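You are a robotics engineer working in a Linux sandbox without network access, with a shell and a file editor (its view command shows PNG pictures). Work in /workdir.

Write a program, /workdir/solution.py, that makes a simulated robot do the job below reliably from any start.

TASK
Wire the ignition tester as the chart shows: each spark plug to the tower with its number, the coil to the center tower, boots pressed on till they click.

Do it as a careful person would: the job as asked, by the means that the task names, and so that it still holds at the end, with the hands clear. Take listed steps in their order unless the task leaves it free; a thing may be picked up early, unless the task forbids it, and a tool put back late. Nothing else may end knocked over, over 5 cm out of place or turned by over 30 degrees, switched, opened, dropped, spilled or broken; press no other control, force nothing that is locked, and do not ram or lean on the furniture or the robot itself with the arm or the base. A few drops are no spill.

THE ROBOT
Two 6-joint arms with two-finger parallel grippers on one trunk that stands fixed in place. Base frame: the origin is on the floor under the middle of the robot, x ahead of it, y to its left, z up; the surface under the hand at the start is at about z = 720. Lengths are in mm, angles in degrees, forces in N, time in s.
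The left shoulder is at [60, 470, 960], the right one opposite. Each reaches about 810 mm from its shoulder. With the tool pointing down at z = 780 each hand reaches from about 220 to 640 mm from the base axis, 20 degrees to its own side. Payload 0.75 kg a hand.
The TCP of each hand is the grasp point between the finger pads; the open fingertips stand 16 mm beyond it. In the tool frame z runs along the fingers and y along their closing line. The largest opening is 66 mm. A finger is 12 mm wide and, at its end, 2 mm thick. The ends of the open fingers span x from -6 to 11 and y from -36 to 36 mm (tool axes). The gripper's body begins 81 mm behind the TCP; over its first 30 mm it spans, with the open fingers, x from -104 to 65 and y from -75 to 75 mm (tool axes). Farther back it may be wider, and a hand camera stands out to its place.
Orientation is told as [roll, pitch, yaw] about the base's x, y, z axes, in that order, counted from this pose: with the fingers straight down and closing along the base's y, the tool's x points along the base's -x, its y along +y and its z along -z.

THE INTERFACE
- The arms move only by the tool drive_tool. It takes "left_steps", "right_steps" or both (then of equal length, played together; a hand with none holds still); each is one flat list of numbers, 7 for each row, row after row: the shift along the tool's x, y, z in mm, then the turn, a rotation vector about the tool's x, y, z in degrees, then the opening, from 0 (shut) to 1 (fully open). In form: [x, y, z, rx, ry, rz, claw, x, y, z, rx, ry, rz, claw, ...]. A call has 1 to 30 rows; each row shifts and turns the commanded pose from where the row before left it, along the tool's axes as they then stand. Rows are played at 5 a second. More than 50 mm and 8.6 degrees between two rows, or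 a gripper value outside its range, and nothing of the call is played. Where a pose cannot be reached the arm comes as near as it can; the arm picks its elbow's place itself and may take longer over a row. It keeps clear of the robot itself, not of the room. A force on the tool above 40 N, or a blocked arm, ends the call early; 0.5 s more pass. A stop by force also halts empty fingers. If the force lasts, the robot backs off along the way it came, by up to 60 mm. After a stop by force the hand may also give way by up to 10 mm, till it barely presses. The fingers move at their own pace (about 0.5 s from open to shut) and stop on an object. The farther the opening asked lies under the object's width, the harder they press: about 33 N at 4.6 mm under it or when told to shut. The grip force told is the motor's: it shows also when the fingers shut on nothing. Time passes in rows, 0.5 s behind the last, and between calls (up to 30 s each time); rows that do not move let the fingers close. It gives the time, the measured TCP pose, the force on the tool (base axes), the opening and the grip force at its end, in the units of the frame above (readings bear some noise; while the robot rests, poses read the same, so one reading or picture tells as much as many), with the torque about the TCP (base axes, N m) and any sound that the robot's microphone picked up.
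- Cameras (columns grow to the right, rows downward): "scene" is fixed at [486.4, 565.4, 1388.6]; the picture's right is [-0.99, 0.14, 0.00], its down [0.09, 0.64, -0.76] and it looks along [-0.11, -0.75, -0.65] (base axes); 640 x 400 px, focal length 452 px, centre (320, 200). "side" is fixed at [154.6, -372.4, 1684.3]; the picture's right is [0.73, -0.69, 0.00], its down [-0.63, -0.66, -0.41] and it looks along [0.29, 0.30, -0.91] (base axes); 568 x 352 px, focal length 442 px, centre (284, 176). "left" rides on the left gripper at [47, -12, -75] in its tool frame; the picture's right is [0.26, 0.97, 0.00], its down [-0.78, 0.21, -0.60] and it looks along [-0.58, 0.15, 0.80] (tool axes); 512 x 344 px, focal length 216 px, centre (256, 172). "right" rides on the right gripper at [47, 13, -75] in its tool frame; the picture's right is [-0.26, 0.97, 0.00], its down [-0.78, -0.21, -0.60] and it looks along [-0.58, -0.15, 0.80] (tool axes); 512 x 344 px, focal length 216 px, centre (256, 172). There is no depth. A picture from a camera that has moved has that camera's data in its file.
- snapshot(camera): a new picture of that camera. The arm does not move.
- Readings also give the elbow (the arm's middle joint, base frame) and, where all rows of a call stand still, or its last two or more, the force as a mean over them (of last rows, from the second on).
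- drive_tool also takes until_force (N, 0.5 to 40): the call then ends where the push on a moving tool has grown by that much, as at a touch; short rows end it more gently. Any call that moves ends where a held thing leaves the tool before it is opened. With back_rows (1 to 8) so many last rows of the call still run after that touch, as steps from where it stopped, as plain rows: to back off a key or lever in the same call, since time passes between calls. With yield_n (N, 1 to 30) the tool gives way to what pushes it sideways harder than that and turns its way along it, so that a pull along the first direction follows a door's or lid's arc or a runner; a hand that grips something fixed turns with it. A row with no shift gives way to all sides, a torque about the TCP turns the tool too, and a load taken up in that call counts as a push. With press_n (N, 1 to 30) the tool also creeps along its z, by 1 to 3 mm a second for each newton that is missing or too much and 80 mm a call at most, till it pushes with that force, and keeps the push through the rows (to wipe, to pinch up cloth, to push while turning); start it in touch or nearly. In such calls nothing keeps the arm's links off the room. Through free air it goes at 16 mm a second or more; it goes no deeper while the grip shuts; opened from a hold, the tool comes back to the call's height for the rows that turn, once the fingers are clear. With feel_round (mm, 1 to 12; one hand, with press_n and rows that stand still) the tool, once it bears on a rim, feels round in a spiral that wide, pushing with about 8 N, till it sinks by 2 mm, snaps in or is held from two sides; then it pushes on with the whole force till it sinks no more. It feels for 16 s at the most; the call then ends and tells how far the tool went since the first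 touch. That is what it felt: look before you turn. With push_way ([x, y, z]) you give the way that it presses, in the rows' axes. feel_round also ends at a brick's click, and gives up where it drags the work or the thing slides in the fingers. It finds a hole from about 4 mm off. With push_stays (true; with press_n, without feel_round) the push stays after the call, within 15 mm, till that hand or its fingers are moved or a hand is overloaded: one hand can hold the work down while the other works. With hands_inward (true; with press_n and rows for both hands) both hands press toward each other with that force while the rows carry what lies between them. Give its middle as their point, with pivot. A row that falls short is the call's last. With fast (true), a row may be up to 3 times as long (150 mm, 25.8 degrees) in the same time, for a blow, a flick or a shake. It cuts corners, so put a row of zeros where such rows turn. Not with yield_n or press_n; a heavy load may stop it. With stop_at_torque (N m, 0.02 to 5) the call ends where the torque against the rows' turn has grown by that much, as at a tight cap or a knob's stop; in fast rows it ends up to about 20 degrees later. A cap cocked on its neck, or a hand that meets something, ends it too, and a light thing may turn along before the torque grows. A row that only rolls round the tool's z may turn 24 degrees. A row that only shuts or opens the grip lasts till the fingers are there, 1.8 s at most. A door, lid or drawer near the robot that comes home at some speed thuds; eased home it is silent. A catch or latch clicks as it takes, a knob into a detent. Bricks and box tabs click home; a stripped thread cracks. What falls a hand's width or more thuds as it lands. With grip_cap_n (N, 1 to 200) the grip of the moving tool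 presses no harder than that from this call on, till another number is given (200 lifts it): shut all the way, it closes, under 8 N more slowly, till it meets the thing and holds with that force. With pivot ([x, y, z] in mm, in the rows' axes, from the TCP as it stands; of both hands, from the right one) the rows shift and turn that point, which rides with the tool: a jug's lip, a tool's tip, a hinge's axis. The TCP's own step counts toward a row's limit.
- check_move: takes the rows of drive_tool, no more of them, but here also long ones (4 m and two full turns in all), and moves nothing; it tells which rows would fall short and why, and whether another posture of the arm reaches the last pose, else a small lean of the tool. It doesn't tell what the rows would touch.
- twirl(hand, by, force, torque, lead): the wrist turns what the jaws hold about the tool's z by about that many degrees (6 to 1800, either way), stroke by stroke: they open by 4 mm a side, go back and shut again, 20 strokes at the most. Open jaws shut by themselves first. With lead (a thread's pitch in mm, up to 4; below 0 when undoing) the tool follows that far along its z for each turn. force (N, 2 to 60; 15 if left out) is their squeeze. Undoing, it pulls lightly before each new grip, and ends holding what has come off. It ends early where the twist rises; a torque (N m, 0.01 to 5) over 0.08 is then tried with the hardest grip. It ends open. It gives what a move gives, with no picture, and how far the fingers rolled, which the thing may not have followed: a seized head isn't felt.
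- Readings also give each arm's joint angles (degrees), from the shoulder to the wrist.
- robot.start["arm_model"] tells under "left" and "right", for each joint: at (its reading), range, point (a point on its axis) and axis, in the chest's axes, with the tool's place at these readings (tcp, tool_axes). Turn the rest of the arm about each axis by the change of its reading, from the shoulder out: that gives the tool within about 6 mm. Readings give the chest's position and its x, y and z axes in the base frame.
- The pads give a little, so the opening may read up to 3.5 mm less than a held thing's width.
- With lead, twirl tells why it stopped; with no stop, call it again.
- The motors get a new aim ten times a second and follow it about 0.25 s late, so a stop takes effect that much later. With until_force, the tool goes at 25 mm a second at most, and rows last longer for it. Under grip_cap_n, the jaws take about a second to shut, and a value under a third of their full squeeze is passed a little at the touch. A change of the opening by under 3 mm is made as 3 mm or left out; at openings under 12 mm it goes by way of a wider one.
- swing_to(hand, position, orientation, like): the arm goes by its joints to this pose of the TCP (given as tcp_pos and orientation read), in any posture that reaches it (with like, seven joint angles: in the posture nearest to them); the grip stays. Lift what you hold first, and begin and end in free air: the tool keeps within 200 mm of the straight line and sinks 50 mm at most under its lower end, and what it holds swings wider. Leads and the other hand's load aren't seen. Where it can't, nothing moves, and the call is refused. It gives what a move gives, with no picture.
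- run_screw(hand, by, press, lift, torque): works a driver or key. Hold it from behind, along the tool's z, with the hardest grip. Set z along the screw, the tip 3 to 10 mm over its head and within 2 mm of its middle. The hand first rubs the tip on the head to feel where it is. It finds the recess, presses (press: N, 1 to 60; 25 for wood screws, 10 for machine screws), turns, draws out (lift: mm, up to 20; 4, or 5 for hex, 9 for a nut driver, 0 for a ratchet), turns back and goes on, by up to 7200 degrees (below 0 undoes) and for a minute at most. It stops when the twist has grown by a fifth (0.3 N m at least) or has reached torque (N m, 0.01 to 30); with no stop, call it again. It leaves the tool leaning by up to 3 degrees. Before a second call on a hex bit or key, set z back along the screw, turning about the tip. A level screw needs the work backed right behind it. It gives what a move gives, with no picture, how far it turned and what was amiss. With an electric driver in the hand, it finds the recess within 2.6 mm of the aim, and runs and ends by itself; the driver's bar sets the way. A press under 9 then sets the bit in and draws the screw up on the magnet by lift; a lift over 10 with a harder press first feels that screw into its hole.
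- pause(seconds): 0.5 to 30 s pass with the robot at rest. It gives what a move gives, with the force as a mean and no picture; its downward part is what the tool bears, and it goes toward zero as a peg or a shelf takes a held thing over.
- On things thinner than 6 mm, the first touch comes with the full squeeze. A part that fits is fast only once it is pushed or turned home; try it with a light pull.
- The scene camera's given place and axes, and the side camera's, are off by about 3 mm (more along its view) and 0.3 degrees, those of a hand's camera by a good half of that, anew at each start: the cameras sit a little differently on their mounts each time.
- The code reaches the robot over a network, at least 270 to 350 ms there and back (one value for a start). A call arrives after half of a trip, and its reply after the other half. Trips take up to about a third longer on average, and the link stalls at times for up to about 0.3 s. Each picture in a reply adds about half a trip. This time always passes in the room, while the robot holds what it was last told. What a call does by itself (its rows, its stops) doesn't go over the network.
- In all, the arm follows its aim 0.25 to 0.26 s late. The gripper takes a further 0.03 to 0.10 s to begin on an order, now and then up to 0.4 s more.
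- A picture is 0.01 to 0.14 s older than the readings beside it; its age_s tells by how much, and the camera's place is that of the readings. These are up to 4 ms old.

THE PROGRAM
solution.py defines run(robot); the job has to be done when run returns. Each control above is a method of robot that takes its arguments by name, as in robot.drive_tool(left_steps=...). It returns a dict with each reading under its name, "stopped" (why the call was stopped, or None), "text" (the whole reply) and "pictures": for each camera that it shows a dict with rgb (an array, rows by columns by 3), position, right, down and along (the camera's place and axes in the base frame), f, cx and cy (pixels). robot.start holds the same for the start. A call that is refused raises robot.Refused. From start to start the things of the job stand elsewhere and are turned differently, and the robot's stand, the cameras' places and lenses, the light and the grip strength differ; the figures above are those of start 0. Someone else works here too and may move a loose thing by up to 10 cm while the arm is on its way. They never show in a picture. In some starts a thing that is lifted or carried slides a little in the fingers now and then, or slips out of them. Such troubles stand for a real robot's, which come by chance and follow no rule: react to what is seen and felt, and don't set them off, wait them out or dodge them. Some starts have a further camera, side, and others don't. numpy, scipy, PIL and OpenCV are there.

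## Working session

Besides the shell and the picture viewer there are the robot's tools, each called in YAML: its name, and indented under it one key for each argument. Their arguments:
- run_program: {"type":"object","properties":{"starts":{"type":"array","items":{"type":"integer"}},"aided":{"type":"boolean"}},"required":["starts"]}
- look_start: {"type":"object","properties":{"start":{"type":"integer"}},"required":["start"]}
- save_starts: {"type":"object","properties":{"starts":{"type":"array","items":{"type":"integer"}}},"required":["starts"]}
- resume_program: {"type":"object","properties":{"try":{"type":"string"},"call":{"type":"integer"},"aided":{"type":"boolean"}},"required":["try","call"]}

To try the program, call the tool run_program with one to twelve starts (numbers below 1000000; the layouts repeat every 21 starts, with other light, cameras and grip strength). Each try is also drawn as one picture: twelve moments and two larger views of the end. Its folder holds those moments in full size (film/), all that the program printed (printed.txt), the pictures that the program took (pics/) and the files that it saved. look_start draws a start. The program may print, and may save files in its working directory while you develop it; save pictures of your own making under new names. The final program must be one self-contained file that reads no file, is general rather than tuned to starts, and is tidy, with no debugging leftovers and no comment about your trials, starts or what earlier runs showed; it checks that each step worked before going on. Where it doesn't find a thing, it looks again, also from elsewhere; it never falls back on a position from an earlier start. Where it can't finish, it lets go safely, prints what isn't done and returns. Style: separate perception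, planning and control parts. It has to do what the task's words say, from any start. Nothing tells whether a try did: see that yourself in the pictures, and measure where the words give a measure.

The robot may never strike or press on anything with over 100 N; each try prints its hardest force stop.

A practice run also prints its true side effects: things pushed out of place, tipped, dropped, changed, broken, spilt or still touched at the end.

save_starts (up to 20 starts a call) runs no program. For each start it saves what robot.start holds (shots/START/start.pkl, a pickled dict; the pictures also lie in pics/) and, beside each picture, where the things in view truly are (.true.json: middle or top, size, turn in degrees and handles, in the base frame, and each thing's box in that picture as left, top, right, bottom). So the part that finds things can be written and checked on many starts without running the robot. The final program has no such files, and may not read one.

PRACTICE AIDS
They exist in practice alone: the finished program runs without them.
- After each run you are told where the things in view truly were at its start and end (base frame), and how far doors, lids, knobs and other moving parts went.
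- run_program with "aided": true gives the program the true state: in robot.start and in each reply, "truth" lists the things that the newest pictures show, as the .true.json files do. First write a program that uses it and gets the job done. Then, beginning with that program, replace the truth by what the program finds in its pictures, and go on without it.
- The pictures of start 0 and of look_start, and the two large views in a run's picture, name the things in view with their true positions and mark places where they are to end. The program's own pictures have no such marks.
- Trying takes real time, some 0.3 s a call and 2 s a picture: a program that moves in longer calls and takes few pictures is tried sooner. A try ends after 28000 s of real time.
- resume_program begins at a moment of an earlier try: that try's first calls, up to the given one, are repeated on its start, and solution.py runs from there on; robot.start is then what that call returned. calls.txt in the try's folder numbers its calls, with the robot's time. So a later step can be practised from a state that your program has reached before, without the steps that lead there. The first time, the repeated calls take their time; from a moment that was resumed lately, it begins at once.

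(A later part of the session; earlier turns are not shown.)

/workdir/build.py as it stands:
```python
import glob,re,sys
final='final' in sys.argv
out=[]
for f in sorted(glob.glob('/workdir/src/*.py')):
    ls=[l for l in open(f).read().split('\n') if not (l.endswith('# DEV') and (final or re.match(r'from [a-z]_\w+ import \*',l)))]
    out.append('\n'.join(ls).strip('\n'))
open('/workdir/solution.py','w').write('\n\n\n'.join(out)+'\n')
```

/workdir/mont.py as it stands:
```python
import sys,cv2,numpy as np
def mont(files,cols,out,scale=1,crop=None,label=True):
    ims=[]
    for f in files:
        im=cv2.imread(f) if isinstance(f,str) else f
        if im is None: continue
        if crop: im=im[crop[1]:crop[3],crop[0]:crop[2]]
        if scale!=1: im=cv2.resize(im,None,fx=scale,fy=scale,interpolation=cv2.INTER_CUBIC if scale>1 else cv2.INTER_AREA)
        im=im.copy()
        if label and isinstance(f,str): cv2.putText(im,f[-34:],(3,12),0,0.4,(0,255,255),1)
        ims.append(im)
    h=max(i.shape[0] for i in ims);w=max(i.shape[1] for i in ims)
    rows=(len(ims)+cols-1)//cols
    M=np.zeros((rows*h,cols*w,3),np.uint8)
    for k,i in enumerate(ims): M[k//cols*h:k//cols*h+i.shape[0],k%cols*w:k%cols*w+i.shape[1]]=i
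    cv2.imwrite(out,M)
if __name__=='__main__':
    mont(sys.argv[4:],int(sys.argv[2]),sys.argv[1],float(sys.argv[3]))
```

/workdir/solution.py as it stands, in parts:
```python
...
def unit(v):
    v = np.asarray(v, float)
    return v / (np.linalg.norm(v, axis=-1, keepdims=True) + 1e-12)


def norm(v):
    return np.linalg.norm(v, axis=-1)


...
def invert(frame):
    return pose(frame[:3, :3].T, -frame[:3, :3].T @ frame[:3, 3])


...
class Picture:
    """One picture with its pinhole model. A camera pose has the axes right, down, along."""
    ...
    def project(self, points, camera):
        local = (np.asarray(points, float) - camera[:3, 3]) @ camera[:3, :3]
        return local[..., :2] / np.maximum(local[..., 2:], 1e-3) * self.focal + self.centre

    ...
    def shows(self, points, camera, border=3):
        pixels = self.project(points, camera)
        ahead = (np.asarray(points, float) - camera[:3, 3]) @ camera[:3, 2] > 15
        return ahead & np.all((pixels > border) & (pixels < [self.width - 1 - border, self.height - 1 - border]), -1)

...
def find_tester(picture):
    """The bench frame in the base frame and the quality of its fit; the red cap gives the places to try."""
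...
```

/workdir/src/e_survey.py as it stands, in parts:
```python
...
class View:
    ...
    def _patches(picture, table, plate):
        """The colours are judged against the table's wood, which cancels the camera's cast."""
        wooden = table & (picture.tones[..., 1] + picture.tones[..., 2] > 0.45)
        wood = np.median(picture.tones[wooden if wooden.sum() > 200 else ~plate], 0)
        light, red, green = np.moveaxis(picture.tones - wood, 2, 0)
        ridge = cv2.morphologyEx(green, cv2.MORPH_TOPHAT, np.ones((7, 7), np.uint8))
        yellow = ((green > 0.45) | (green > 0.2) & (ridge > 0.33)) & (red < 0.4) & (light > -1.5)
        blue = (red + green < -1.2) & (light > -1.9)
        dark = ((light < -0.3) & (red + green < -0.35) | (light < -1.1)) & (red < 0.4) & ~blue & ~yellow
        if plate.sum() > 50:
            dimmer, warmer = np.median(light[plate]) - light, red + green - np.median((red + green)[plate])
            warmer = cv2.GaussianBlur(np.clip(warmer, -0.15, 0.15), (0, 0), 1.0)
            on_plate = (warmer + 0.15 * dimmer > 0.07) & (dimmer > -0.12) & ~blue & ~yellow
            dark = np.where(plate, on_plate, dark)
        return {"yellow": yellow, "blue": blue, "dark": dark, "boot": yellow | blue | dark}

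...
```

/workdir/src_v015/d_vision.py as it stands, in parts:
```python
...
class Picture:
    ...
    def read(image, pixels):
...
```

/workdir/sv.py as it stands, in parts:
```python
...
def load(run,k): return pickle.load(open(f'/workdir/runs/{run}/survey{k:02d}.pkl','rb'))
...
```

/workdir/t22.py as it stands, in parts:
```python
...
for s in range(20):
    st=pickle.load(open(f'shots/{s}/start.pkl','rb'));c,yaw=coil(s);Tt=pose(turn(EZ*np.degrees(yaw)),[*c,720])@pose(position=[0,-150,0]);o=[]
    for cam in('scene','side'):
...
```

```bash
cd /workdir && cat src/t_task.py; cat devlog.py; cat lg.sh; cat rs.py; cat t25.py
```

```text
from q_press import *  # DEV

PLUG_ORDER = "3241"
VIEWPOINTS = {
    "right": [([-150, -50, 300], [0, 0, 20]), ([-150, -250, 300], [0, 0, 0]), ([-110, -330, 330], [0, -10, 90])],
    "left": [([-190, 120, 300], [0, 0, -20]), ([-230, 280, 300], [0, -25, -30]), ([-110, 260, 310], [0, -10, -90])]}
FURTHER_VIEWPOINTS = {
    "right": [([-230, -60, 270], [0, -30, 20]), ([-230, -280, 270], [0, -30, 0]), ([-200, -150, 230], [0, 0, 80])],
    "left": [([-150, 230, 280], [0, 0, 0]), ([-230, 90, 260], [0, -25, -10]), ([-200, 230, 230], [0, 0, -80])]}


class Job:
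    """Wires the tester one boot at a time: look, choose, take, press on, let go."""

    ROUNDS = 8

    def __init__(self, robot):
        self.rig = Rig(robot)
        self.loose, self.misses = [], []

    # Looking

    def locate_tester(self):
        """Find the tester with the fixed cameras, else with the hands' cameras from several places."""
        rig = self.rig

        def pictures():
            yield from (rig.picture(name) for name in rig.fixed_cameras)
            for hand in rig.hands:
                hand.follow([self.parked(hand)])
            yield from (rig.picture(name) for name in rig.fixed_cameras)
            for hand in rig.hands:
                sign = np.sign(hand.model.shoulder[1])
                for y, yaw in ((200, -30), (80, -10), (300, -50)):
                    posture = hand.model.nearest(tool_pose([330, sign * y, 1050], [0, -20, sign * yaw]), hand.joints, 5)
                    if posture is not None and hand.follow([posture]):
                        yield rig.picture(hand.side)
                hand.follow([self.parked(hand)])

        best = None, 0.45
        for picture in pictures():
            best = max(best, find_tester(picture), key=lambda found: found[1])
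            note("tester", best[1])  # DEV
            if best[1] > 0.6:
                break
        if best[0] is None:
            raise Setback("the tester is not found")
        for hand in rig.hands:
            hand.calibration = Calibration(hand.model, invert(best[0]), hand.told_mount)

    def survey(self, thorough=False):
        """Look at the bench from both hands and the fixed cameras, and find all leads."""
        rig, views = self.rig, []
        for hand in sorted(rig.hands, key=self.is_parked):
            self.park(rig.other(hand))
            for position, orientation in VIEWPOINTS[hand.side] + FURTHER_VIEWPOINTS[hand.side] * thorough:
                planner, body = self.planner(hand), Body.bare(hand.WIDEST)
                stance = cheapest(planner.stance(tool_pose(np.add(position, shift), orientation), body)
                                  for shift in ([0, 0, 0], [-40, 0, 10], [-40, 0, 50]))
                if stance and self.travel(hand, stance.posture, opening=hand.WIDEST):
                    picture = hand.look()
                    if picture.placed:
                        solids = [part.placed(picture.tool) for part in finger_parts(hand.width)]
                        views.append(View(picture, rig.landmarks() + solids + rig.other(hand).solids()))
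            self.park(hand)
        if len(views) < 3:
            self.locate_tester()
            raise Setback("the hands' cameras did not see the tester where it was")
        arms = [part for hand in rig.hands for part in hand.solids()]
        for name in rig.fixed_cameras:
            picture = rig.picture(name)
            if place_fixed_camera(picture, rig.hands[0].calibration.origin(), rig.landmarks(), arms):
                views.append(View(picture, rig.landmarks() + arms))
        self.loose = Survey(views, list(rig.seated.values())).boots
        A = list(rig.seated.values()) + self.loose  # DEV
        for k, b in enumerate(A): note("  boot", k, b.post or "", b.colour[0], b.middle.round(), b.way * 10, b.score, "mate", A.index(b.mate) if b.mate else "-", b.margin, b.support)  # DEV
        keep("survey", dict(views=[dict(rgb=v.picture.rgb.astype(np.uint8), f=v.picture.focal, c=v.picture.centre, camera=v.camera, horizon=v.horizon.astype(np.float16)) for v in views], boots=A, cal=[h.calibration for h in rig.hands], joints=[h.joints for h in rig.hands]))  # DEV

    # Moving

    def planner(self, hand, carried=None, wanted=None):
        boots = list(self.rig.seated.values()) + self.loose
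        obstacles = Obstacles(hand.calibration.origin(), boots, self.rig.other(hand).spheres(), carried, wanted)
        return Planner(hand.calibration, obstacles, hand.joints)

    @staticmethod
    def parked(hand):
        tool = tool_pose([300, 0.8 * hand.model.shoulder[1], 1060], [0, 0, 0])
        return min(hand.model.inverse(tool), key=lambda q: abs(q[3]))

    def is_parked(self, hand):
        return np.abs(hand.joints - self.parked(hand))[:3].max() < 5

    def park(self, hand):
        if not self.is_parked(hand) and not self.travel(hand, self.parked(hand), opening=hand.WIDEST):
            hand.glide(shifted(hand.tool, [-40, 0, 70]))
            self.travel(hand, self.parked(hand), opening=hand.WIDEST)

    def travel(self, hand, posture, opening=None, carried=None, wanted=None):
        """Go to the posture by a planned path. False if there is none or the arm was stopped."""
        body = Body(max(hand.width, opening or 0), hand.held)
        anchor = carried.mate.tail if carried and carried.mate and carried.mate.post else None
        postures = self.planner(hand, carried, wanted).path(posture, body, anchor)
        if postures is None:
            return False
        hand.opening = hand.opening if opening is None else opening
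        return hand.follow(postures, 0.7 if carried else 1.0)

    # Handling

    def take(self, hand, boot, grasp):
        """Close the fingers on a boot or its cable as planned, and lift it a little."""
        self.misses.append(grasp.point)
        hand.grip(grasp.opening)
        if not self.travel(hand, grasp.posture, wanted=boot):
            raise Setback("the way to the boot is blocked")
        on_boot = grasp.thickness > 2 * CABLE_RADIUS
        if on_boot:
            grasp = self.look_closer(hand, boot, grasp)
        for back in (18, 7, 0, 0):
            step = difference(hand.tool, shifted(grasp.tool, -grasp.side * back))
            if (back or norm(step[:3]) > 1.2) and not hand.step(step):
                raise Setback("the fingers met something")
            note("  down", difference(hand.tool, grasp.tool), hand.force)  # DEV
        hand.grip(0)
        note("width", hand.width)  # DEV
        if not grasp.thickness - 4 < hand.width < grasp.thickness + 1.5:
            raise Setback(f"the fingers closed to {hand.width:.0f} mm")
        if on_boot and grasp.way @ boot.way > 0:
            hand.held = invert(grasp.tool) @ boot_frame(grasp.point + GRIP_FROM_MOUTH * grasp.way, grasp.way)
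        hand.glide(shifted(hand.tool, EZ * 45))
        if hand.width < grasp.thickness - 4:
            raise Setback("the lead slipped out of the fingers")
        self.misses.pop()

    def look_closer(self, hand, boot, grasp):
        """Check from near that the boot is still there, and correct the grasp."""
        picture = hand.look()
        spread = np.array([4, 4, 2, 2, 6] if boot.lying else [4, 4, 4, 6, 6])
        frame, quality = fit_boot(picture, invert(hand.tool) @ boot_frame(boot.mouth, boot.way), spread, hand.width)
        frame = hand.tool @ frame
        note("closer", quality, frame[:3, 3] - boot.mouth, angle_between(-frame[:3, 2], boot.way))  # DEV
        if quality < 0.42:
            raise Setback("the boot is not where it was")
        sign = np.sign(grasp.way @ boot.way)
        boot.place(frame[:3, 3], -frame[:3, 2])
        better = self.planner(hand, wanted=boot).grasp_tool(boot.mouth - GRIP_FROM_MOUTH * boot.way, sign * boot.way,
                                                            grasp.lean, grasp.roll, grasp.skew, grasp.opening,
                                                            grasp.thickness)
        if better is None or norm(difference(grasp.tool, better.tool)[3:]) > 25:
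            raise Setback("the boot lies otherwise than it seemed")
        return better

    def let_go(self, hand, away):
        """Open the fingers and draw them off."""
        hand.held = None
        hand.grip(max(hand.width + 11, 22))
        for shift in away:
            hand.glide(shifted(hand.tool, shift))

    def seat(self, hand, boot, post):
        """Carry the held boot to the post, press it on and let go."""
        for _ in range(3):
            before = hand.held
            seating = self.planner(hand, carried=boot).seating(hand.held, post)
            if seating is None or not self.travel(hand, seating.posture, carried=boot):
                raise Setback(f"the way to {post} is blocked")
            note("seating", seating.heading, seating.cost, hand.joints)  # DEV
            measure_hold(hand)
            if norm(before[:3, 3] - hand.held[:3, 3]) < 7 and angle_between(before[:3, 2], hand.held[:3, 2]) < 6:
                break
        try:
            Press(hand, post, seating.heading).run()
        finally:
            if hand.clicked:
                self.rig.seated[post] = seated_boot(post, boot.colour)
                self.loose = [other for other in self.loose if other not in (boot, boot.mate)]
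                for other in self.rig.seated.values():
                    if other is boot.mate:
                        other.path, other.mate = seated_boot(other.post, other.colour).path, None
                self.let_go(hand, [-45 * hand.tool[:3, 2], -60 * bearing(seating.heading)])
                hand.clicked = False

    def lay_down(self, hand, boot, landing):
        above = hand.calibration.posture(shifted(landing.tool, EZ * 40), landing.posture)
        if not self.travel(hand, landing.posture if above is None else above, carried=boot):
            raise Setback("the way to a free place is blocked")
        hand.glide(landing.tool)
        self.let_go(hand, [-30 * hand.tool[:3, 2] + 30 * EZ])

    def recover(self, hand, boot=None, grasp=None):
        """Get a hand empty and away from the leads, laying down what it holds."""
        tool = hand.tool
        on_post = hand.held is not None and any(
            norm(apply(tool, hand.held[:3, 3]) - tip + EZ * 14) < 15 for tip in POST_TIPS.values())
        if boot is not None and hand.opening == 0 and hand.width > 4 and tool[2, 3] > 45 and not on_post:
            grasp.sign, grasp.distance = getattr(grasp, "sign", 1), getattr(grasp, "distance", 6.0)
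            others = [other for other in self.loose if other is not boot]
            for landing in self.planner(hand, carried=boot).landings(grasp, boot, others)[:3]:
                try:
                    return self.lay_down(hand, boot, landing)
                except Setback:
                    continue
        if hand.width < 45:
            self.let_go(hand, [-30 * hand.tool[:3, 2] + 15 * EZ])

    # Deciding

    def candidates(self, anchor):
        """The loose boots that may go on next: the other end of the anchor's lead, or ends of unused leads."""
        if anchor == "coil":
            blue = [boot for boot in self.loose if boot.colour == "blue"]
            return [boot for boot in blue if boot.mate] or [boot for boot in blue if boot.score > 0.8]
        if anchor is not None:
            boot = self.rig.seated[anchor]
            sure = boot.mate in self.loose and boot.margin > 3.5 and boot.support > 0.7
            return [boot.mate] if sure else []
        return [boot for boot in self.loose if boot.colour == "yellow" and boot.mate in self.loose]

    def reluctance(self, boot, anchor):
        """What speaks against taking this boot, apart from the grasp."""
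        cost = 4.0 * sum(norm(miss - boot.middle) < 20 for miss in self.misses) + 10 * (1 - boot.score)
        if anchor is None:
            cost += 7 * (boot.middle[1] > boot.mate.middle[1]) - 0.02 * boot.mate.middle[0]
            for other in self.loose:
                if other not in (boot, boot.mate):
                    apart = boot.path[:, None] - other.path
                    crossing = norm(apart[..., :2]) < 6
                    cost += np.clip(-0.4 * apart[..., 2][crossing].mean(), 0, 1.5) if crossing.any() else 0
        return cost

    def choose_transfer(self, boots, post, anchor):
        plans = []
        for hand in self.rig.hands:
            for boot in boots:
                plan = self.planner(hand, wanted=boot).transfers([boot], post)[0]
                if plan:
                    note("  option", hand.side, boot.middle.round(), plan.grasp.cost, plan.seating.cost, self.reluctance(boot, anchor), plan.grasp.lean, plan.grasp.roll, plan.grasp.skew, plan.grasp.opening, plan.seating.heading)  # DEV
                    plan.hand, plan.cost = hand, plan.cost + self.reluctance(boot, anchor)
                    plans.append(plan)
        return cheapest(plans)

    def choose_shift(self, boots, post, anchor):
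        """A move that brings one of the boots to where an arm can take it and seat it."""
        plans = []
        for boot in sorted(boots, key=lambda boot: self.reluctance(boot, anchor))[:3]:
            others = [other for other in self.loose if other is not boot]
            takers = [self.planner(hand, carried=boot) for hand in self.rig.hands]
            for hand in self.rig.hands:
                for grasp in self.planner(hand, wanted=boot).handles(boot)[:3]:
                    missed = 4.0 * sum(norm(miss - grasp.point) < 15 for miss in self.misses)
                    landings = self.planner(hand, carried=boot).landings(grasp, boot, others)[:6]
                    landed = [landing.landed for landing in landings]
                    for landing, *onward in zip(landings, *(taker.transfers(landed, post) for taker in takers)):
                        cost = grasp.cost + missed + landing.cost + min((p.cost for p in onward if p), default=25)
                        plans.append(Choice(cost, hand=hand, boot=boot, grasp=grasp, landing=landing))
        return cheapest(plans)

    def connect(self, post, anchor):
        """Seat one boot on the post. True once it has clicked."""
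        self.misses, shifts, thorough = [], 0, False
        for _ in range(self.ROUNDS):
            plan = None
            try:
                self.survey(thorough)
                boots = self.candidates(anchor)
                thorough = not boots
                if not boots:
                    raise Setback("the boot for it is not found")
                plan = self.choose_transfer(boots, post, anchor)
                if plan is None or plan.cost > 16 + 8 * shifts:
                    plan = self.choose_shift(boots, post, anchor) or plan
                if plan is None:
                    thorough = True
                    raise Setback("the boot for it is out of reach")
                note("plan", post, plan.hand.side, plan.boot.middle.round(), plan.cost, plan.landing.landed.middle if hasattr(plan, "landing") else "", plan.grasp.point)  # DEV
                self.take(plan.hand, plan.boot, plan.grasp)
                if hasattr(plan, "landing"):
                    self.lay_down(plan.hand, plan.boot, plan.landing)
                    shifts += 1
                else:
                    self.seat(plan.hand, plan.boot, post)
            except (Setback, self.rig.robot.Refused) as setback:
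                print(f"{post}: {setback}")
                note("SETBACK", post, setback)  # DEV
                if plan is not None and post not in self.rig.seated:
                    self.recover(plan.hand, plan.boot, plan.grasp)
            if post in self.rig.seated:
                return True
        return False

    def steps(self):
        """(post, anchor) pairs: far towers first; the coil's lead last, unless no arm could then get at the center."""
        steps = [step for k in PLUG_ORDER for step in ((f"plug {k}", None), (f"tower {k}", f"plug {k}"))]
        for place in range(len(steps), 0, -2):
            boots = [seated_boot(post, "yellow") for post, _ in steps[:place]]
            costs = []
            for hand in self.rig.hands:
                obstacles = Obstacles(hand.calibration.origin(), boots, np.zeros((0, 4)))
                planner = Planner(hand.calibration, obstacles, hand.joints)
                costs += [planner.seating(nominal_hold(lean), "center tower") for lean in planner.LEANS]
            note("center at", place, [c and round(float(c.cost), 1) for c in costs])  # DEV
            if cheapest(costs) and cheapest(costs).cost < 7:
                break
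        return steps[:place] + [("center tower", "coil")] + steps[place:]

    def run(self):
        self.locate_tester()
        steps = self.steps()
        for post, anchor in steps:
            if anchor is None or anchor in self.rig.seated:
                self.connect(post, anchor)
        for hand in self.rig.hands:
            self.park(hand)
        return [post for post, _ in steps if post not in self.rig.seated]


def run(robot):
    try:
        missing = Job(robot).run()
        print("Not done: no boot on " + ", ".join(missing) if missing else "Done: all nine boots clicked home.")
    except Setback as setback:
        print(f"Not done: {setback}")
import os,pickle,time,numpy as np
np.set_printoptions(precision=1,suppress=True,linewidth=220)
F=None;T=[0];N={}
RUN='/runs/' in os.getcwd()
def note(*a):
    global F
    a=[round(float(x),2) if isinstance(x,(float,np.floating)) else x for x in a]
    if not RUN:
        if os.environ.get('V'): print(*a)
        return
    F=F or open('log.txt','w');print('%.0f'%T[0],*a,file=F,flush=True)
def rebuild(name):
    import solution
    return object.__new__(getattr(solution,name))
class P(pickle.Pickler):
    def reducer_override(self,obj):
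        if type(obj).__module__=='<run_path>': return rebuild,(type(obj).__name__,),obj.__dict__
        return NotImplemented
def keep(name,obj):
    if RUN:
        N[name]=N.get(name,0)+1
        with open('%s%02d.pkl'%(name,N[name]),'wb') as f: P(f).dump(obj)
#!/bin/bash
# lg.sh run from to : compact log
awk -v a=$2 -v b=$3 '$1>=a && $1<=b' runs/$1/log.txt | grep -v "${4:-XXXX}" | sed 's/  */ /g' | cut -c1-${5:-200}
# rs.py [run:k,k ...] : redo saved surveys with the present code
import sys,pickle,glob,time
from solution import *
import solution as S_
from sv import load,draw,scene,mont
np.set_printoptions(precision=1,suppress=True,linewidth=200)
def rebuild(S):
    seated=[b for b in S['boots'] if b.post]
    seated=[seated_boot(b.post,b.colour) for b in seated]
    marks=tester_parts()+[p for b in seated if b.post!='coil' for p in boot_parts(boot_frame(b.mouth,b.way))]
    V=[]
    for v in S['views']:
        c=v['camera'];p=Picture(dict(rgb=v['rgb'],f=v['f'],cx=v['c'][0]+.5,cy=v['c'][1]+.5,right=c[:3,0],down=c[:3,1],along=c[:3,2],position=c[:3,3]))
        w=View(p,marks);w.horizon=v['horizon'].astype(np.float32);V.append(w)
    return V,seated
def show(A):
    return ' | '.join('%d%s %s %s%.2f>%s m%.0f s%.2f'%(k,b.colour[0],b.post or b.middle.round().astype(int).tolist(),'',b.score,A.index(b.mate) if b.mate else '-',b.margin,b.support) for k,b in enumerate(A) if not(b.post and b.mate and b.mate.post))
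if __name__=='__main__':
    jobs=[]
    for a in sys.argv[1:]:
        run,_,ks=a.partition(':')
        jobs+=[(run,int(k)) for k in ks.split(',')] if ks else [(run,k+1) for k in range(len(glob.glob(f'runs/{run}/survey*.pkl')))]
    for run,k in jobs:
        S=load(run,k);V,seated=rebuild(S);t=time.time();sv=Survey(V,seated);A=seated+sv.boots
        want=10-len(seated);good=[b for b in sv.boots if b.mate];odd=[b for b in sv.boots if not b.mate]
        open_=[b for b in seated if b.post!='coil' and (b.mate is None or not b.mate.post)]
        print(run[4:],k,'%.1fs'%(time.time()-t),'paired %d/%d'%(len(good),want),'min score %.2f'%min([b.score for b in good] or [0]),'min margin %.0f'%min([b.margin for b in good] or [0]),
          'anchor',[(b.post,b.mate and b.mate.middle.round().tolist(),round(float(b.margin)),round(float(b.support),2)) for b in open_],'odd',[(b.middle.round().tolist(),round(float(b.score),2)) for b in odd],flush=True)
from rs import *
for run,k,mid,way in (('015_start13',15,[-60,33,14],[-3.8,9,-2.4]),('015_start0',1,[-13,98,15],[.65,.75,0])):
    S=load(run,k);V,seated=rebuild(S);sv=object.__new__(Survey);sv.views=V
    way=unit(way);tail=np.array(mid)-26*way;r=np.random.default_rng(0)
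    for size in (3,2.2,1.5,1,.6):
        tried=tail+size*r.normal(size=(200,3));aims=unit(tail+45*way+size*r.normal(size=(200,3))-tried);m=sv.boot_score(tried,aims,'yellow');top=np.argsort(-m)[:5];tail,way=tried[top].mean(0),unit(aims[top].mean(0))
    print(tail+26*way,way*10,m.max());b=Boot(tail+52*way,way,'y')
    print('free',[round(p.distance(b.axis()).min(),1) for p in tester_parts()[1:] if p.distance(b.axis()).min()<12])
    body=tail+Survey.BODY[:,:1]*way
    for v in V:
        w,vote=v.boot_vote(body,Survey.BODY[:,1]);w2,v2=v.cable_vote(tail-np.array([[4],[9],[15]])*way,'yellow',.7);print(w,vote/np.maximum(w,1e-6),w2,v2)
    cells=sv._carve()['yellow'];print('nearest cell',norm(cells-tail).min(),len(cells))
```

View /workdir/start0/pics/000_scene.png

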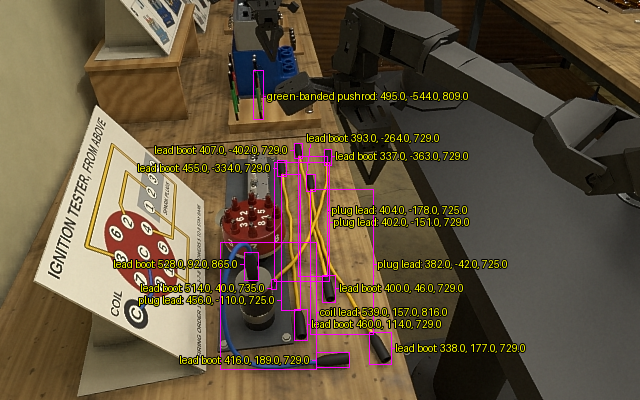

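```bash
cd /workdir && cat sv.py rz.py pk.py; ls runs; ls shots | tr '\n' ' '; ls runs/015_start13 | head -30; ls runs/015_start13/film
```

```text
# sv.py run k[,k..] views : draw survey boots on its views
import sys,pickle,glob,cv2,numpy as np
from solution import *
from mont import mont
def load(run,k): return pickle.load(open(f'/workdir/runs/{run}/survey{k:02d}.pkl','rb'))
def proj(v,P):
    L=(np.asarray(P)-v['camera'][:3,3])@v['camera'][:3,:3];return L[...,:2]/np.maximum(L[...,2:],1e-3)*v['f']+v['c']
def draw(v,boots,s=1.0,crop=None,lines=True):
    im=np.ascontiguousarray(v['rgb'][...,::-1]);im=cv2.resize(im,None,fx=s,fy=s,interpolation=cv2.INTER_CUBIC)
    for k,b in enumerate(boots):
        p=np.clip((proj(v,[b.tail,b.mouth])+.5)*s,-3000,3000).astype(int)
        cv2.line(im,tuple(p[0]),tuple(p[1]),(255,0,255),1);cv2.putText(im,str(k),tuple(p[1]+[3,0]),0,.45,(255,255,255),1)
        if lines and len(b.path) and b.mate not in boots[:k]:
            for q in np.clip((proj(v,b.path)+.5)*s,-3000,3000).astype(int): cv2.circle(im,tuple(q),1,(0,0,255) if b.mate else (255,255,0),-1)
    if crop: im=im[int(crop[1]*s):int(crop[3]*s),int(crop[0]*s):int(crop[2]*s)]
    return im
def scene(S): return [v for v in S['views'] if v['rgb'].shape[1]==640][0]
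if __name__=='__main__':
    ims=[]
    for a in sys.argv[2:]:
        run,ks,vs=a.split(':')
        for k in map(int,ks.split(',')):
            S=load(run,k)
            for j in vs.split(','):
                if j=='s': ims.append(draw(scene(S),S['boots'],1.28,(90,90,490,360)))
                elif j=='S': ims.append(draw(scene(S),S['boots'],0.8))
                else: ims.append(draw(S['views'][int(j)],S['boots']))
    mont(ims,int(sys.argv[1]),'v/m.png')
# rz.py run k x y z half : redo a survey, zoom all views round a point
from rs import *
from sv import proj
run,k=sys.argv[1],int(sys.argv[2]);P=np.array([float(a) for a in sys.argv[3:6]]);half=float(sys.argv[6])
S=load(run,k);V,seated=rebuild(S);sv=Survey(V,seated);A=seated+sv.boots;print(show(A));ims=[]
for v,w in zip(S['views'],V):
    c=proj(v,P);d=(P-v['camera'][:3,3])@v['camera'][:3,2];s=128/(half*v['f']/d)
    if not(0<c[0]<v['rgb'].shape[1] and 0<c[1]<v['rgb'].shape[0]) or d<0: continue
    M=np.array([[s,0,128-s*c[0]],[0,s,128-s*c[1]]]);im=cv2.warpAffine(v['rgb'][...,::-1].copy(),M,(256,256),flags=cv2.INTER_CUBIC)
    im=(255*(im/255.)**.65).astype(np.uint8)
    for j,b in enumerate(A):
        if norm(b.middle-P)<half*1.5 and not b.post:
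            p=((proj(v,[b.tail,b.mouth])-c)*s+128).astype(int);cv2.line(im,tuple(p[0]),tuple(p[1]),(255,0,255),1);cv2.putText(im,str(j),tuple(p[1]+[3,0]),0,.45,(255,255,255),1)
    if len(sys.argv)>7:
        m=np.dstack([(w.inside[n]>0)*255 for n in('blue','yellow','dark')]).astype(np.uint8);m[w.inside['murk']>0]|=60
        im=np.vstack([im,cv2.warpAffine(m,M,(256,256),flags=cv2.INTER_NEAREST)])
    ims.append(im)
mont(ims,7,'v/m.png')
import sys,glob,re
from mont import mont
def pics_at(run,times):
    out=[]
    calls=[l.split() for l in open(f'/workdir/runs/{run}/calls.txt')]
    sn=[(int(c[0]),float(c[1])) for c in calls if c[3]=='snapshot']
    fs=sorted(glob.glob(f'/workdir/runs/{run}/pics/*.png'));fs=[f for f in fs if not f.split('/')[-1].startswith('000')]
    fs.sort(key=lambda f:int(f.split('/')[-1].split('_')[0]))
    assert len(fs)==len(sn),(len(fs),len(sn))
    for t in times:
        k=min(range(len(sn)),key=lambda k:abs(sn[k][1]-t-0.6));out.append(fs[k])
    return out
if __name__=='__main__':
    fs=[]
    for a in sys.argv[3:]:
        run,ts=a.split(':');fs+=pics_at(run,[float(t) for t in ts.split(',')])
    print(fs);mont(fs,int(sys.argv[1]),'v/m.png',float(sys.argv[2]))
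002_start0
003_start0
004_start10
004_start3
004_start7
005_start3
006_start3
007_start3
008_start3
009_start24
009_start3
009_start45
010_start0
010_start14
010_start3
010_start9
011_start14
011_start3
012_start14
012_start18
012_start3
012_start4
013_start3
014_start3
015_start0
015_start1
015_start13
015_start15
015_start2
015_start8
0 1 10 11 12 13 14 15 16 17 18 19 2 3 4 5 6 7 8 9 calls.txt
film
film.png
log.txt
pics
printed.txt
solution.py
survey01.pkl
survey02.pkl
survey03.pkl
survey04.pkl
survey05.pkl
survey06.pkl
survey07.pkl
survey08.pkl
survey09.pkl
survey10.pkl
survey11.pkl
survey12.pkl
survey13.pkl
survey14.pkl
survey15.pkl
survey16.pkl
survey17.pkl
survey18.pkl
survey19.pkl
survey20.pkl
survey21.pkl
survey22.pkl
survey23.pkl
00_0s.png
01_76s.png
02_160s.png
03_291s.png
04_500s.png
05_665s.png
06_766s.png
07_1014s.png
08_1299s.png
09_1474s.png
10_1634s.png
11_1780s.png
```

```bash
cd /workdir && export OMP_NUM_THREADS=1 OPENBLAS_NUM_THREADS=1 && cat mont.py && ls shots/0 shots/1 && cat > t26.py <<'E'
import pickle,cv2
from solution import *
from mont import mont
ims=[]
for s in range(20):
    st=pickle.load(open(f'shots/{s}/start.pkl','rb'))
    p=Picture(st['pictures']['scene']);f,q=find_tester(p)
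    cam=invert(f)@p.told
    # rectify cap top z=108
    g=np.stack(np.meshgrid(np.linspace(62,-62,250),np.linspace(62,-62,250),indexing='ij'),-1)
    P=np.dstack([g[...,0],g[...,1],np.full((250,250),108.)])
    px=p.project(P,cam).astype(np.float32)
    im=cv2.remap(p.rgb.astype(np.uint8)[...,::-1],px[...,0],px[...,1],cv2.INTER_CUBIC)
    cv2.putText(im,str(s),(3,15),0,.5,(255,255,0),1);ims.append(im)
mont(ims,7,'v/m.png')
E
python t26.py
```

```text
import sys,cv2,numpy as np
def mont(files,cols,out,scale=1,crop=None,label=True):
    ims=[]
    for f in files:
        im=cv2.imread(f) if isinstance(f,str) else f
        if im is None: continue
        if crop: im=im[crop[1]:crop[3],crop[0]:crop[2]]
        if scale!=1: im=cv2.resize(im,None,fx=scale,fy=scale,interpolation=cv2.INTER_CUBIC if scale>1 else cv2.INTER_AREA)
        im=im.copy()
        if label and isinstance(f,str): cv2.putText(im,f[-34:],(3,12),0,0.4,(0,255,255),1)
        ims.append(im)
    h=max(i.shape[0] for i in ims);w=max(i.shape[1] for i in ims)
    rows=(len(ims)+cols-1)//cols
    M=np.zeros((rows*h,cols*w,3),np.uint8)
    for k,i in enumerate(ims): M[k//cols*h:k//cols*h+i.shape[0],k%cols*w:k%cols*w+i.shape[1]]=i
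    cv2.imwrite(out,M)
if __name__=='__main__':
    mont(sys.argv[4:],int(sys.argv[2]),sys.argv[1],float(sys.argv[3]))
shots/0:
pics
start.pkl

shots/1:
pics
start.pkl
```

View /workdir/v/m.png

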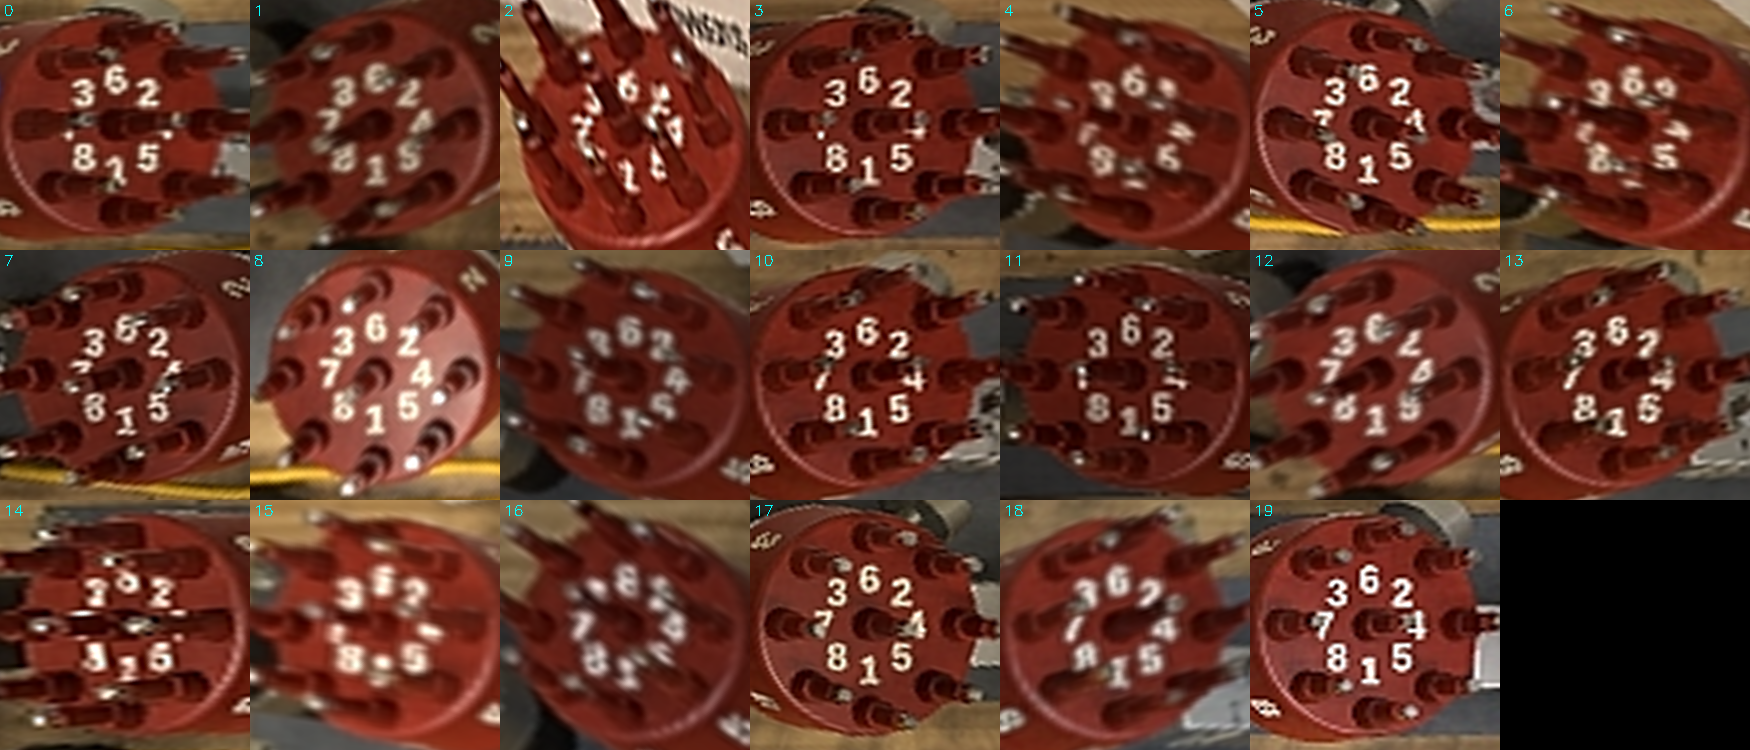

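```bash
cd /workdir && export OMP_NUM_THREADS=1 OPENBLAS_NUM_THREADS=1 && cat > t26.py <<'E'
import pickle,cv2
from solution import *
from mont import mont
ims=[]
for s in range(20):
    st=pickle.load(open(f'shots/{s}/start.pkl','rb'))
    p=Picture(st['pictures']['scene']);f,q=find_tester(p)
    best=None
    for n,d in st['pictures'].items():
        p=Picture(d);cam=invert(f)@p.told;c=np.array([-30,-205,24.])
        if not p.shows(c[None],cam,30)[0]: continue
        v=cam[:3,3]-c;m=-unit(v)[0]*p.focal/norm(v)
        if best is None or m>best[0]: best=m,p,cam,n
    m,p,cam,n=best
    g=np.stack(np.meshgrid(np.linspace(90,-50,140),np.linspace(-60,-360,420),indexing='ij'),-1)
    P=np.dstack([np.full(g.shape[:2],-30.),g[...,1],g[...,0]])
    px=p.project(P,cam).astype(np.float32)
    im=cv2.remap(p.rgb.astype(np.uint8)[...,::-1],px[...,0],px[...,1],cv2.INTER_CUBIC)
    cv2.putText(im,f'{s} {n}',(3,15),0,.5,(255,255,0),1);ims.append(im)
mont(ims,4,'v/m.png')
E
python t26.py
```

```text
(no output)
```

View /workdir/v/m.png

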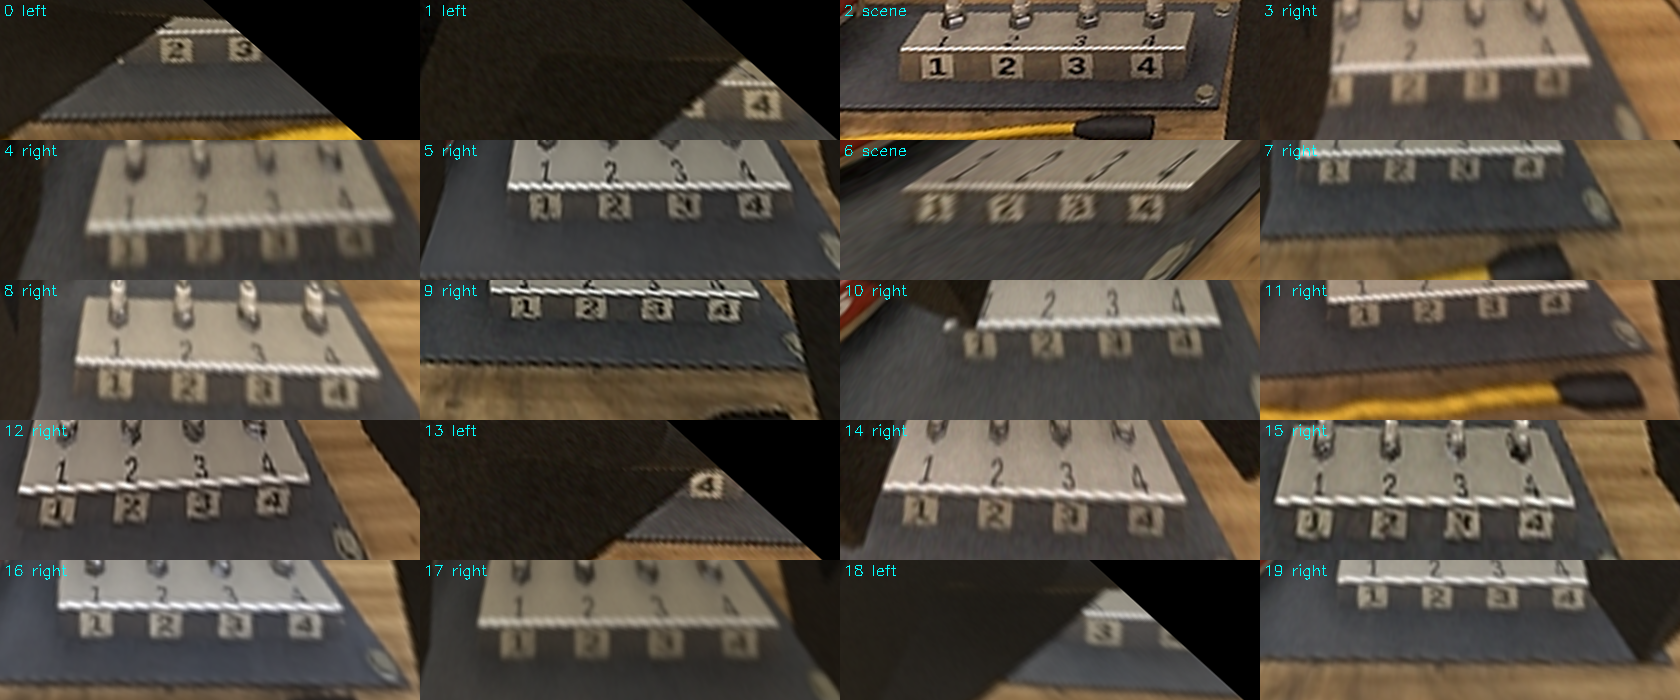

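```bash
cd /workdir && export OMP_NUM_THREADS=1 OPENBLAS_NUM_THREADS=1 && python - <<'E'
s=open('src/e_survey.py').read()
s=s.replace('''            warmer = cv2.GaussianBlur(np.clip(warmer, -0.15, 0.15), (0, 0), 1.0)
            on_plate = (warmer + 0.15 * dimmer > 0.07) & (dimmer > -0.12) & ~blue & ~yellow
''','''            on_plate = (dimmer + np.clip(1.5 * warmer, -0.2, 0.2) > 0.2) & (dimmer > -0.05) & ~blue & ~yellow
''')
open('src/e_survey.py','w').write(s)
E
python build.py && python t25.py && python rz.py 015_start13 15 -60 33 14 60 m
```

```text
[-63.2  30.5  16.1] [-4.2  8.7 -2.6] 0.5257023000500484
free []
[0.1 1.  1.  1.  1.  1. ] [ 1.  -0.3 -0.9  1.   0.9  0.9] [1. 1. 1.] [1. 1. 1.]
[0.1 1.  1.  1.  1.  1. ] [ 0.8 -1.2 -1.2  1.   1.   0.9] [1. 1. 1.] [1. 1. 1.]
[0.1 0.4 0.4 0.4 0.4 0.4] [ 1.  -0.3  1.   1.   0.7  0.5] [0.5 0.5 0.5] [0.5 0.5 0.5]
[0.1 0.1 0.1 0.1 1.  1. ] [1. 1. 1. 1. 1. 1.] [0.9 0.9 0.9] [0.9 0.9 0.9]
[0.1 1.  0.1 0.  0.  0. ] [ 1.  -0.3  1.  -0.  -0.  -0. ] [1. 1. 1.] [0.8 1.  1. ]
[0.1 1.  1.  1.  0.9 0.9] [ 1.  -0.5 -1.3 -0.3  0.9  1. ] [1. 1. 1.] [1. 1. 1.]
[0.1 1.  1.  1.  1.  1. ] [ 0.4 -1.2 -1.1  1.   1.   1. ] [1. 1. 1.] [1. 1. 1.]
[0.  0.7 0.7 0.1 0.7 0.7] [ 0.  -0.4 -1.2 -0.1  1.   1. ] [0. 0. 0.] [0. 0. 0.]
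[0.1 0.1 0.8 0.8 0.8 0.8] [1.  0.9 0.9 1.  1.  0.9] [0.7 0.7 0.7] [0.7 0.7 0.7]
[1. 1. 1. 1. 1. 1.] [-0.6 -1.4 -1.2 -0.6  1.   1. ] [1. 1. 1.] [1. 1. 1.]
[0.1 0.1 0.1 0.1 1.  1. ] [1. 1. 1. 1. 1. 1.] [0.9 0.9 0.9] [0.9 0.9 0.9]
[0.1 0.9 0.9 0.1 1.  1. ] [ 0.6 -1.4 -1.4 -0.9  1.   1. ] [0.9 0.9 0.9] [0.9 0.9 0.9]
[0.1 0.1 0.9 0.9 0.9 0.9] [1.  0.9 0.9 1.  0.9 1. ] [0.9 0.9 0. ] [0.9 0.9 0. ]
[0.  0.1 0.5 0.5 0.5 0.5] [0.  1.  1.  1.  1.  0.9] [0. 0. 0.] [-0. -0. -0.]
nearest cell 2.0773606867912098 5226
[-17.4  99.3  14.3] [ 5.9  8.  -0.7] 0.597026423460048
free [np.float64(7.3)]
[1.  1.  0.9 0.9 0.1 0.1] [1.  0.8 0.9 0.8 0.7 0.9] [1. 1. 1.] [1. 1. 1.]
[1.  1.  1.  0.1 0.1 0.1] [ 0.9 -1.  -0.8  0.7  0.9  1. ] [1. 1. 1.] [1. 1. 1.]
[0. 0. 0. 0. 0. 0.] [-0. -0. -0. -0. -0. -0.] [0. 0. 0.] [-0. -0. -0.]
[0.9 0.9 0.9 0.9 0.9 0.1] [ 0.6 -0.8 -0.6 -0.9  0.   0.3] [0.9 0.9 0.9] [0.9 0.9 0.9]
[0.7 0.7 0.7 0.7 0.7 0.7] [0.8 0.  0.1 0.2 0.6 0.9] [0.7 0.7 0.7] [0.7 0.7 0.7]
[0.9 0.9 0.9 0.9 0.9 0. ] [1.  1.  0.9 0.9 0.7 0. ] [0.8 0.8 0.8] [0.8 0.8 0.8]
[1. 0. 0. 0. 0. 0.] [ 1. -0. -0. -0.  0.  0.] [1. 1. 1.] [1. 1. 1.]
[0.6 0.6 0.6 0.6 0.1 0.1] [-0.3  1.   0.8  0.9  1.   1. ] [0.6 0.6 0.6] [0.6 0.6 0.6]
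nearest cell 2.0252593128571097 8115
0b coil 1.00>6 m17 s0.87 | 5y plug 4 1.00>- m0 s0.95 | 6b [-116, 264, 9] 0.97>0 m17 s0.87 | 7y [-157, -267, 14] 0.93>8 m11 s0.88 | 8y [137, 26, 23] 0.87>7 m11 s0.88 | 9y [7, -65, 39] 0.72>- m0 s0.76 | 10y [9, -88, 47] 0.55>- m0 s0.15 | 11y [-17, -93, 36] 0.55>- m0 s0.95
```

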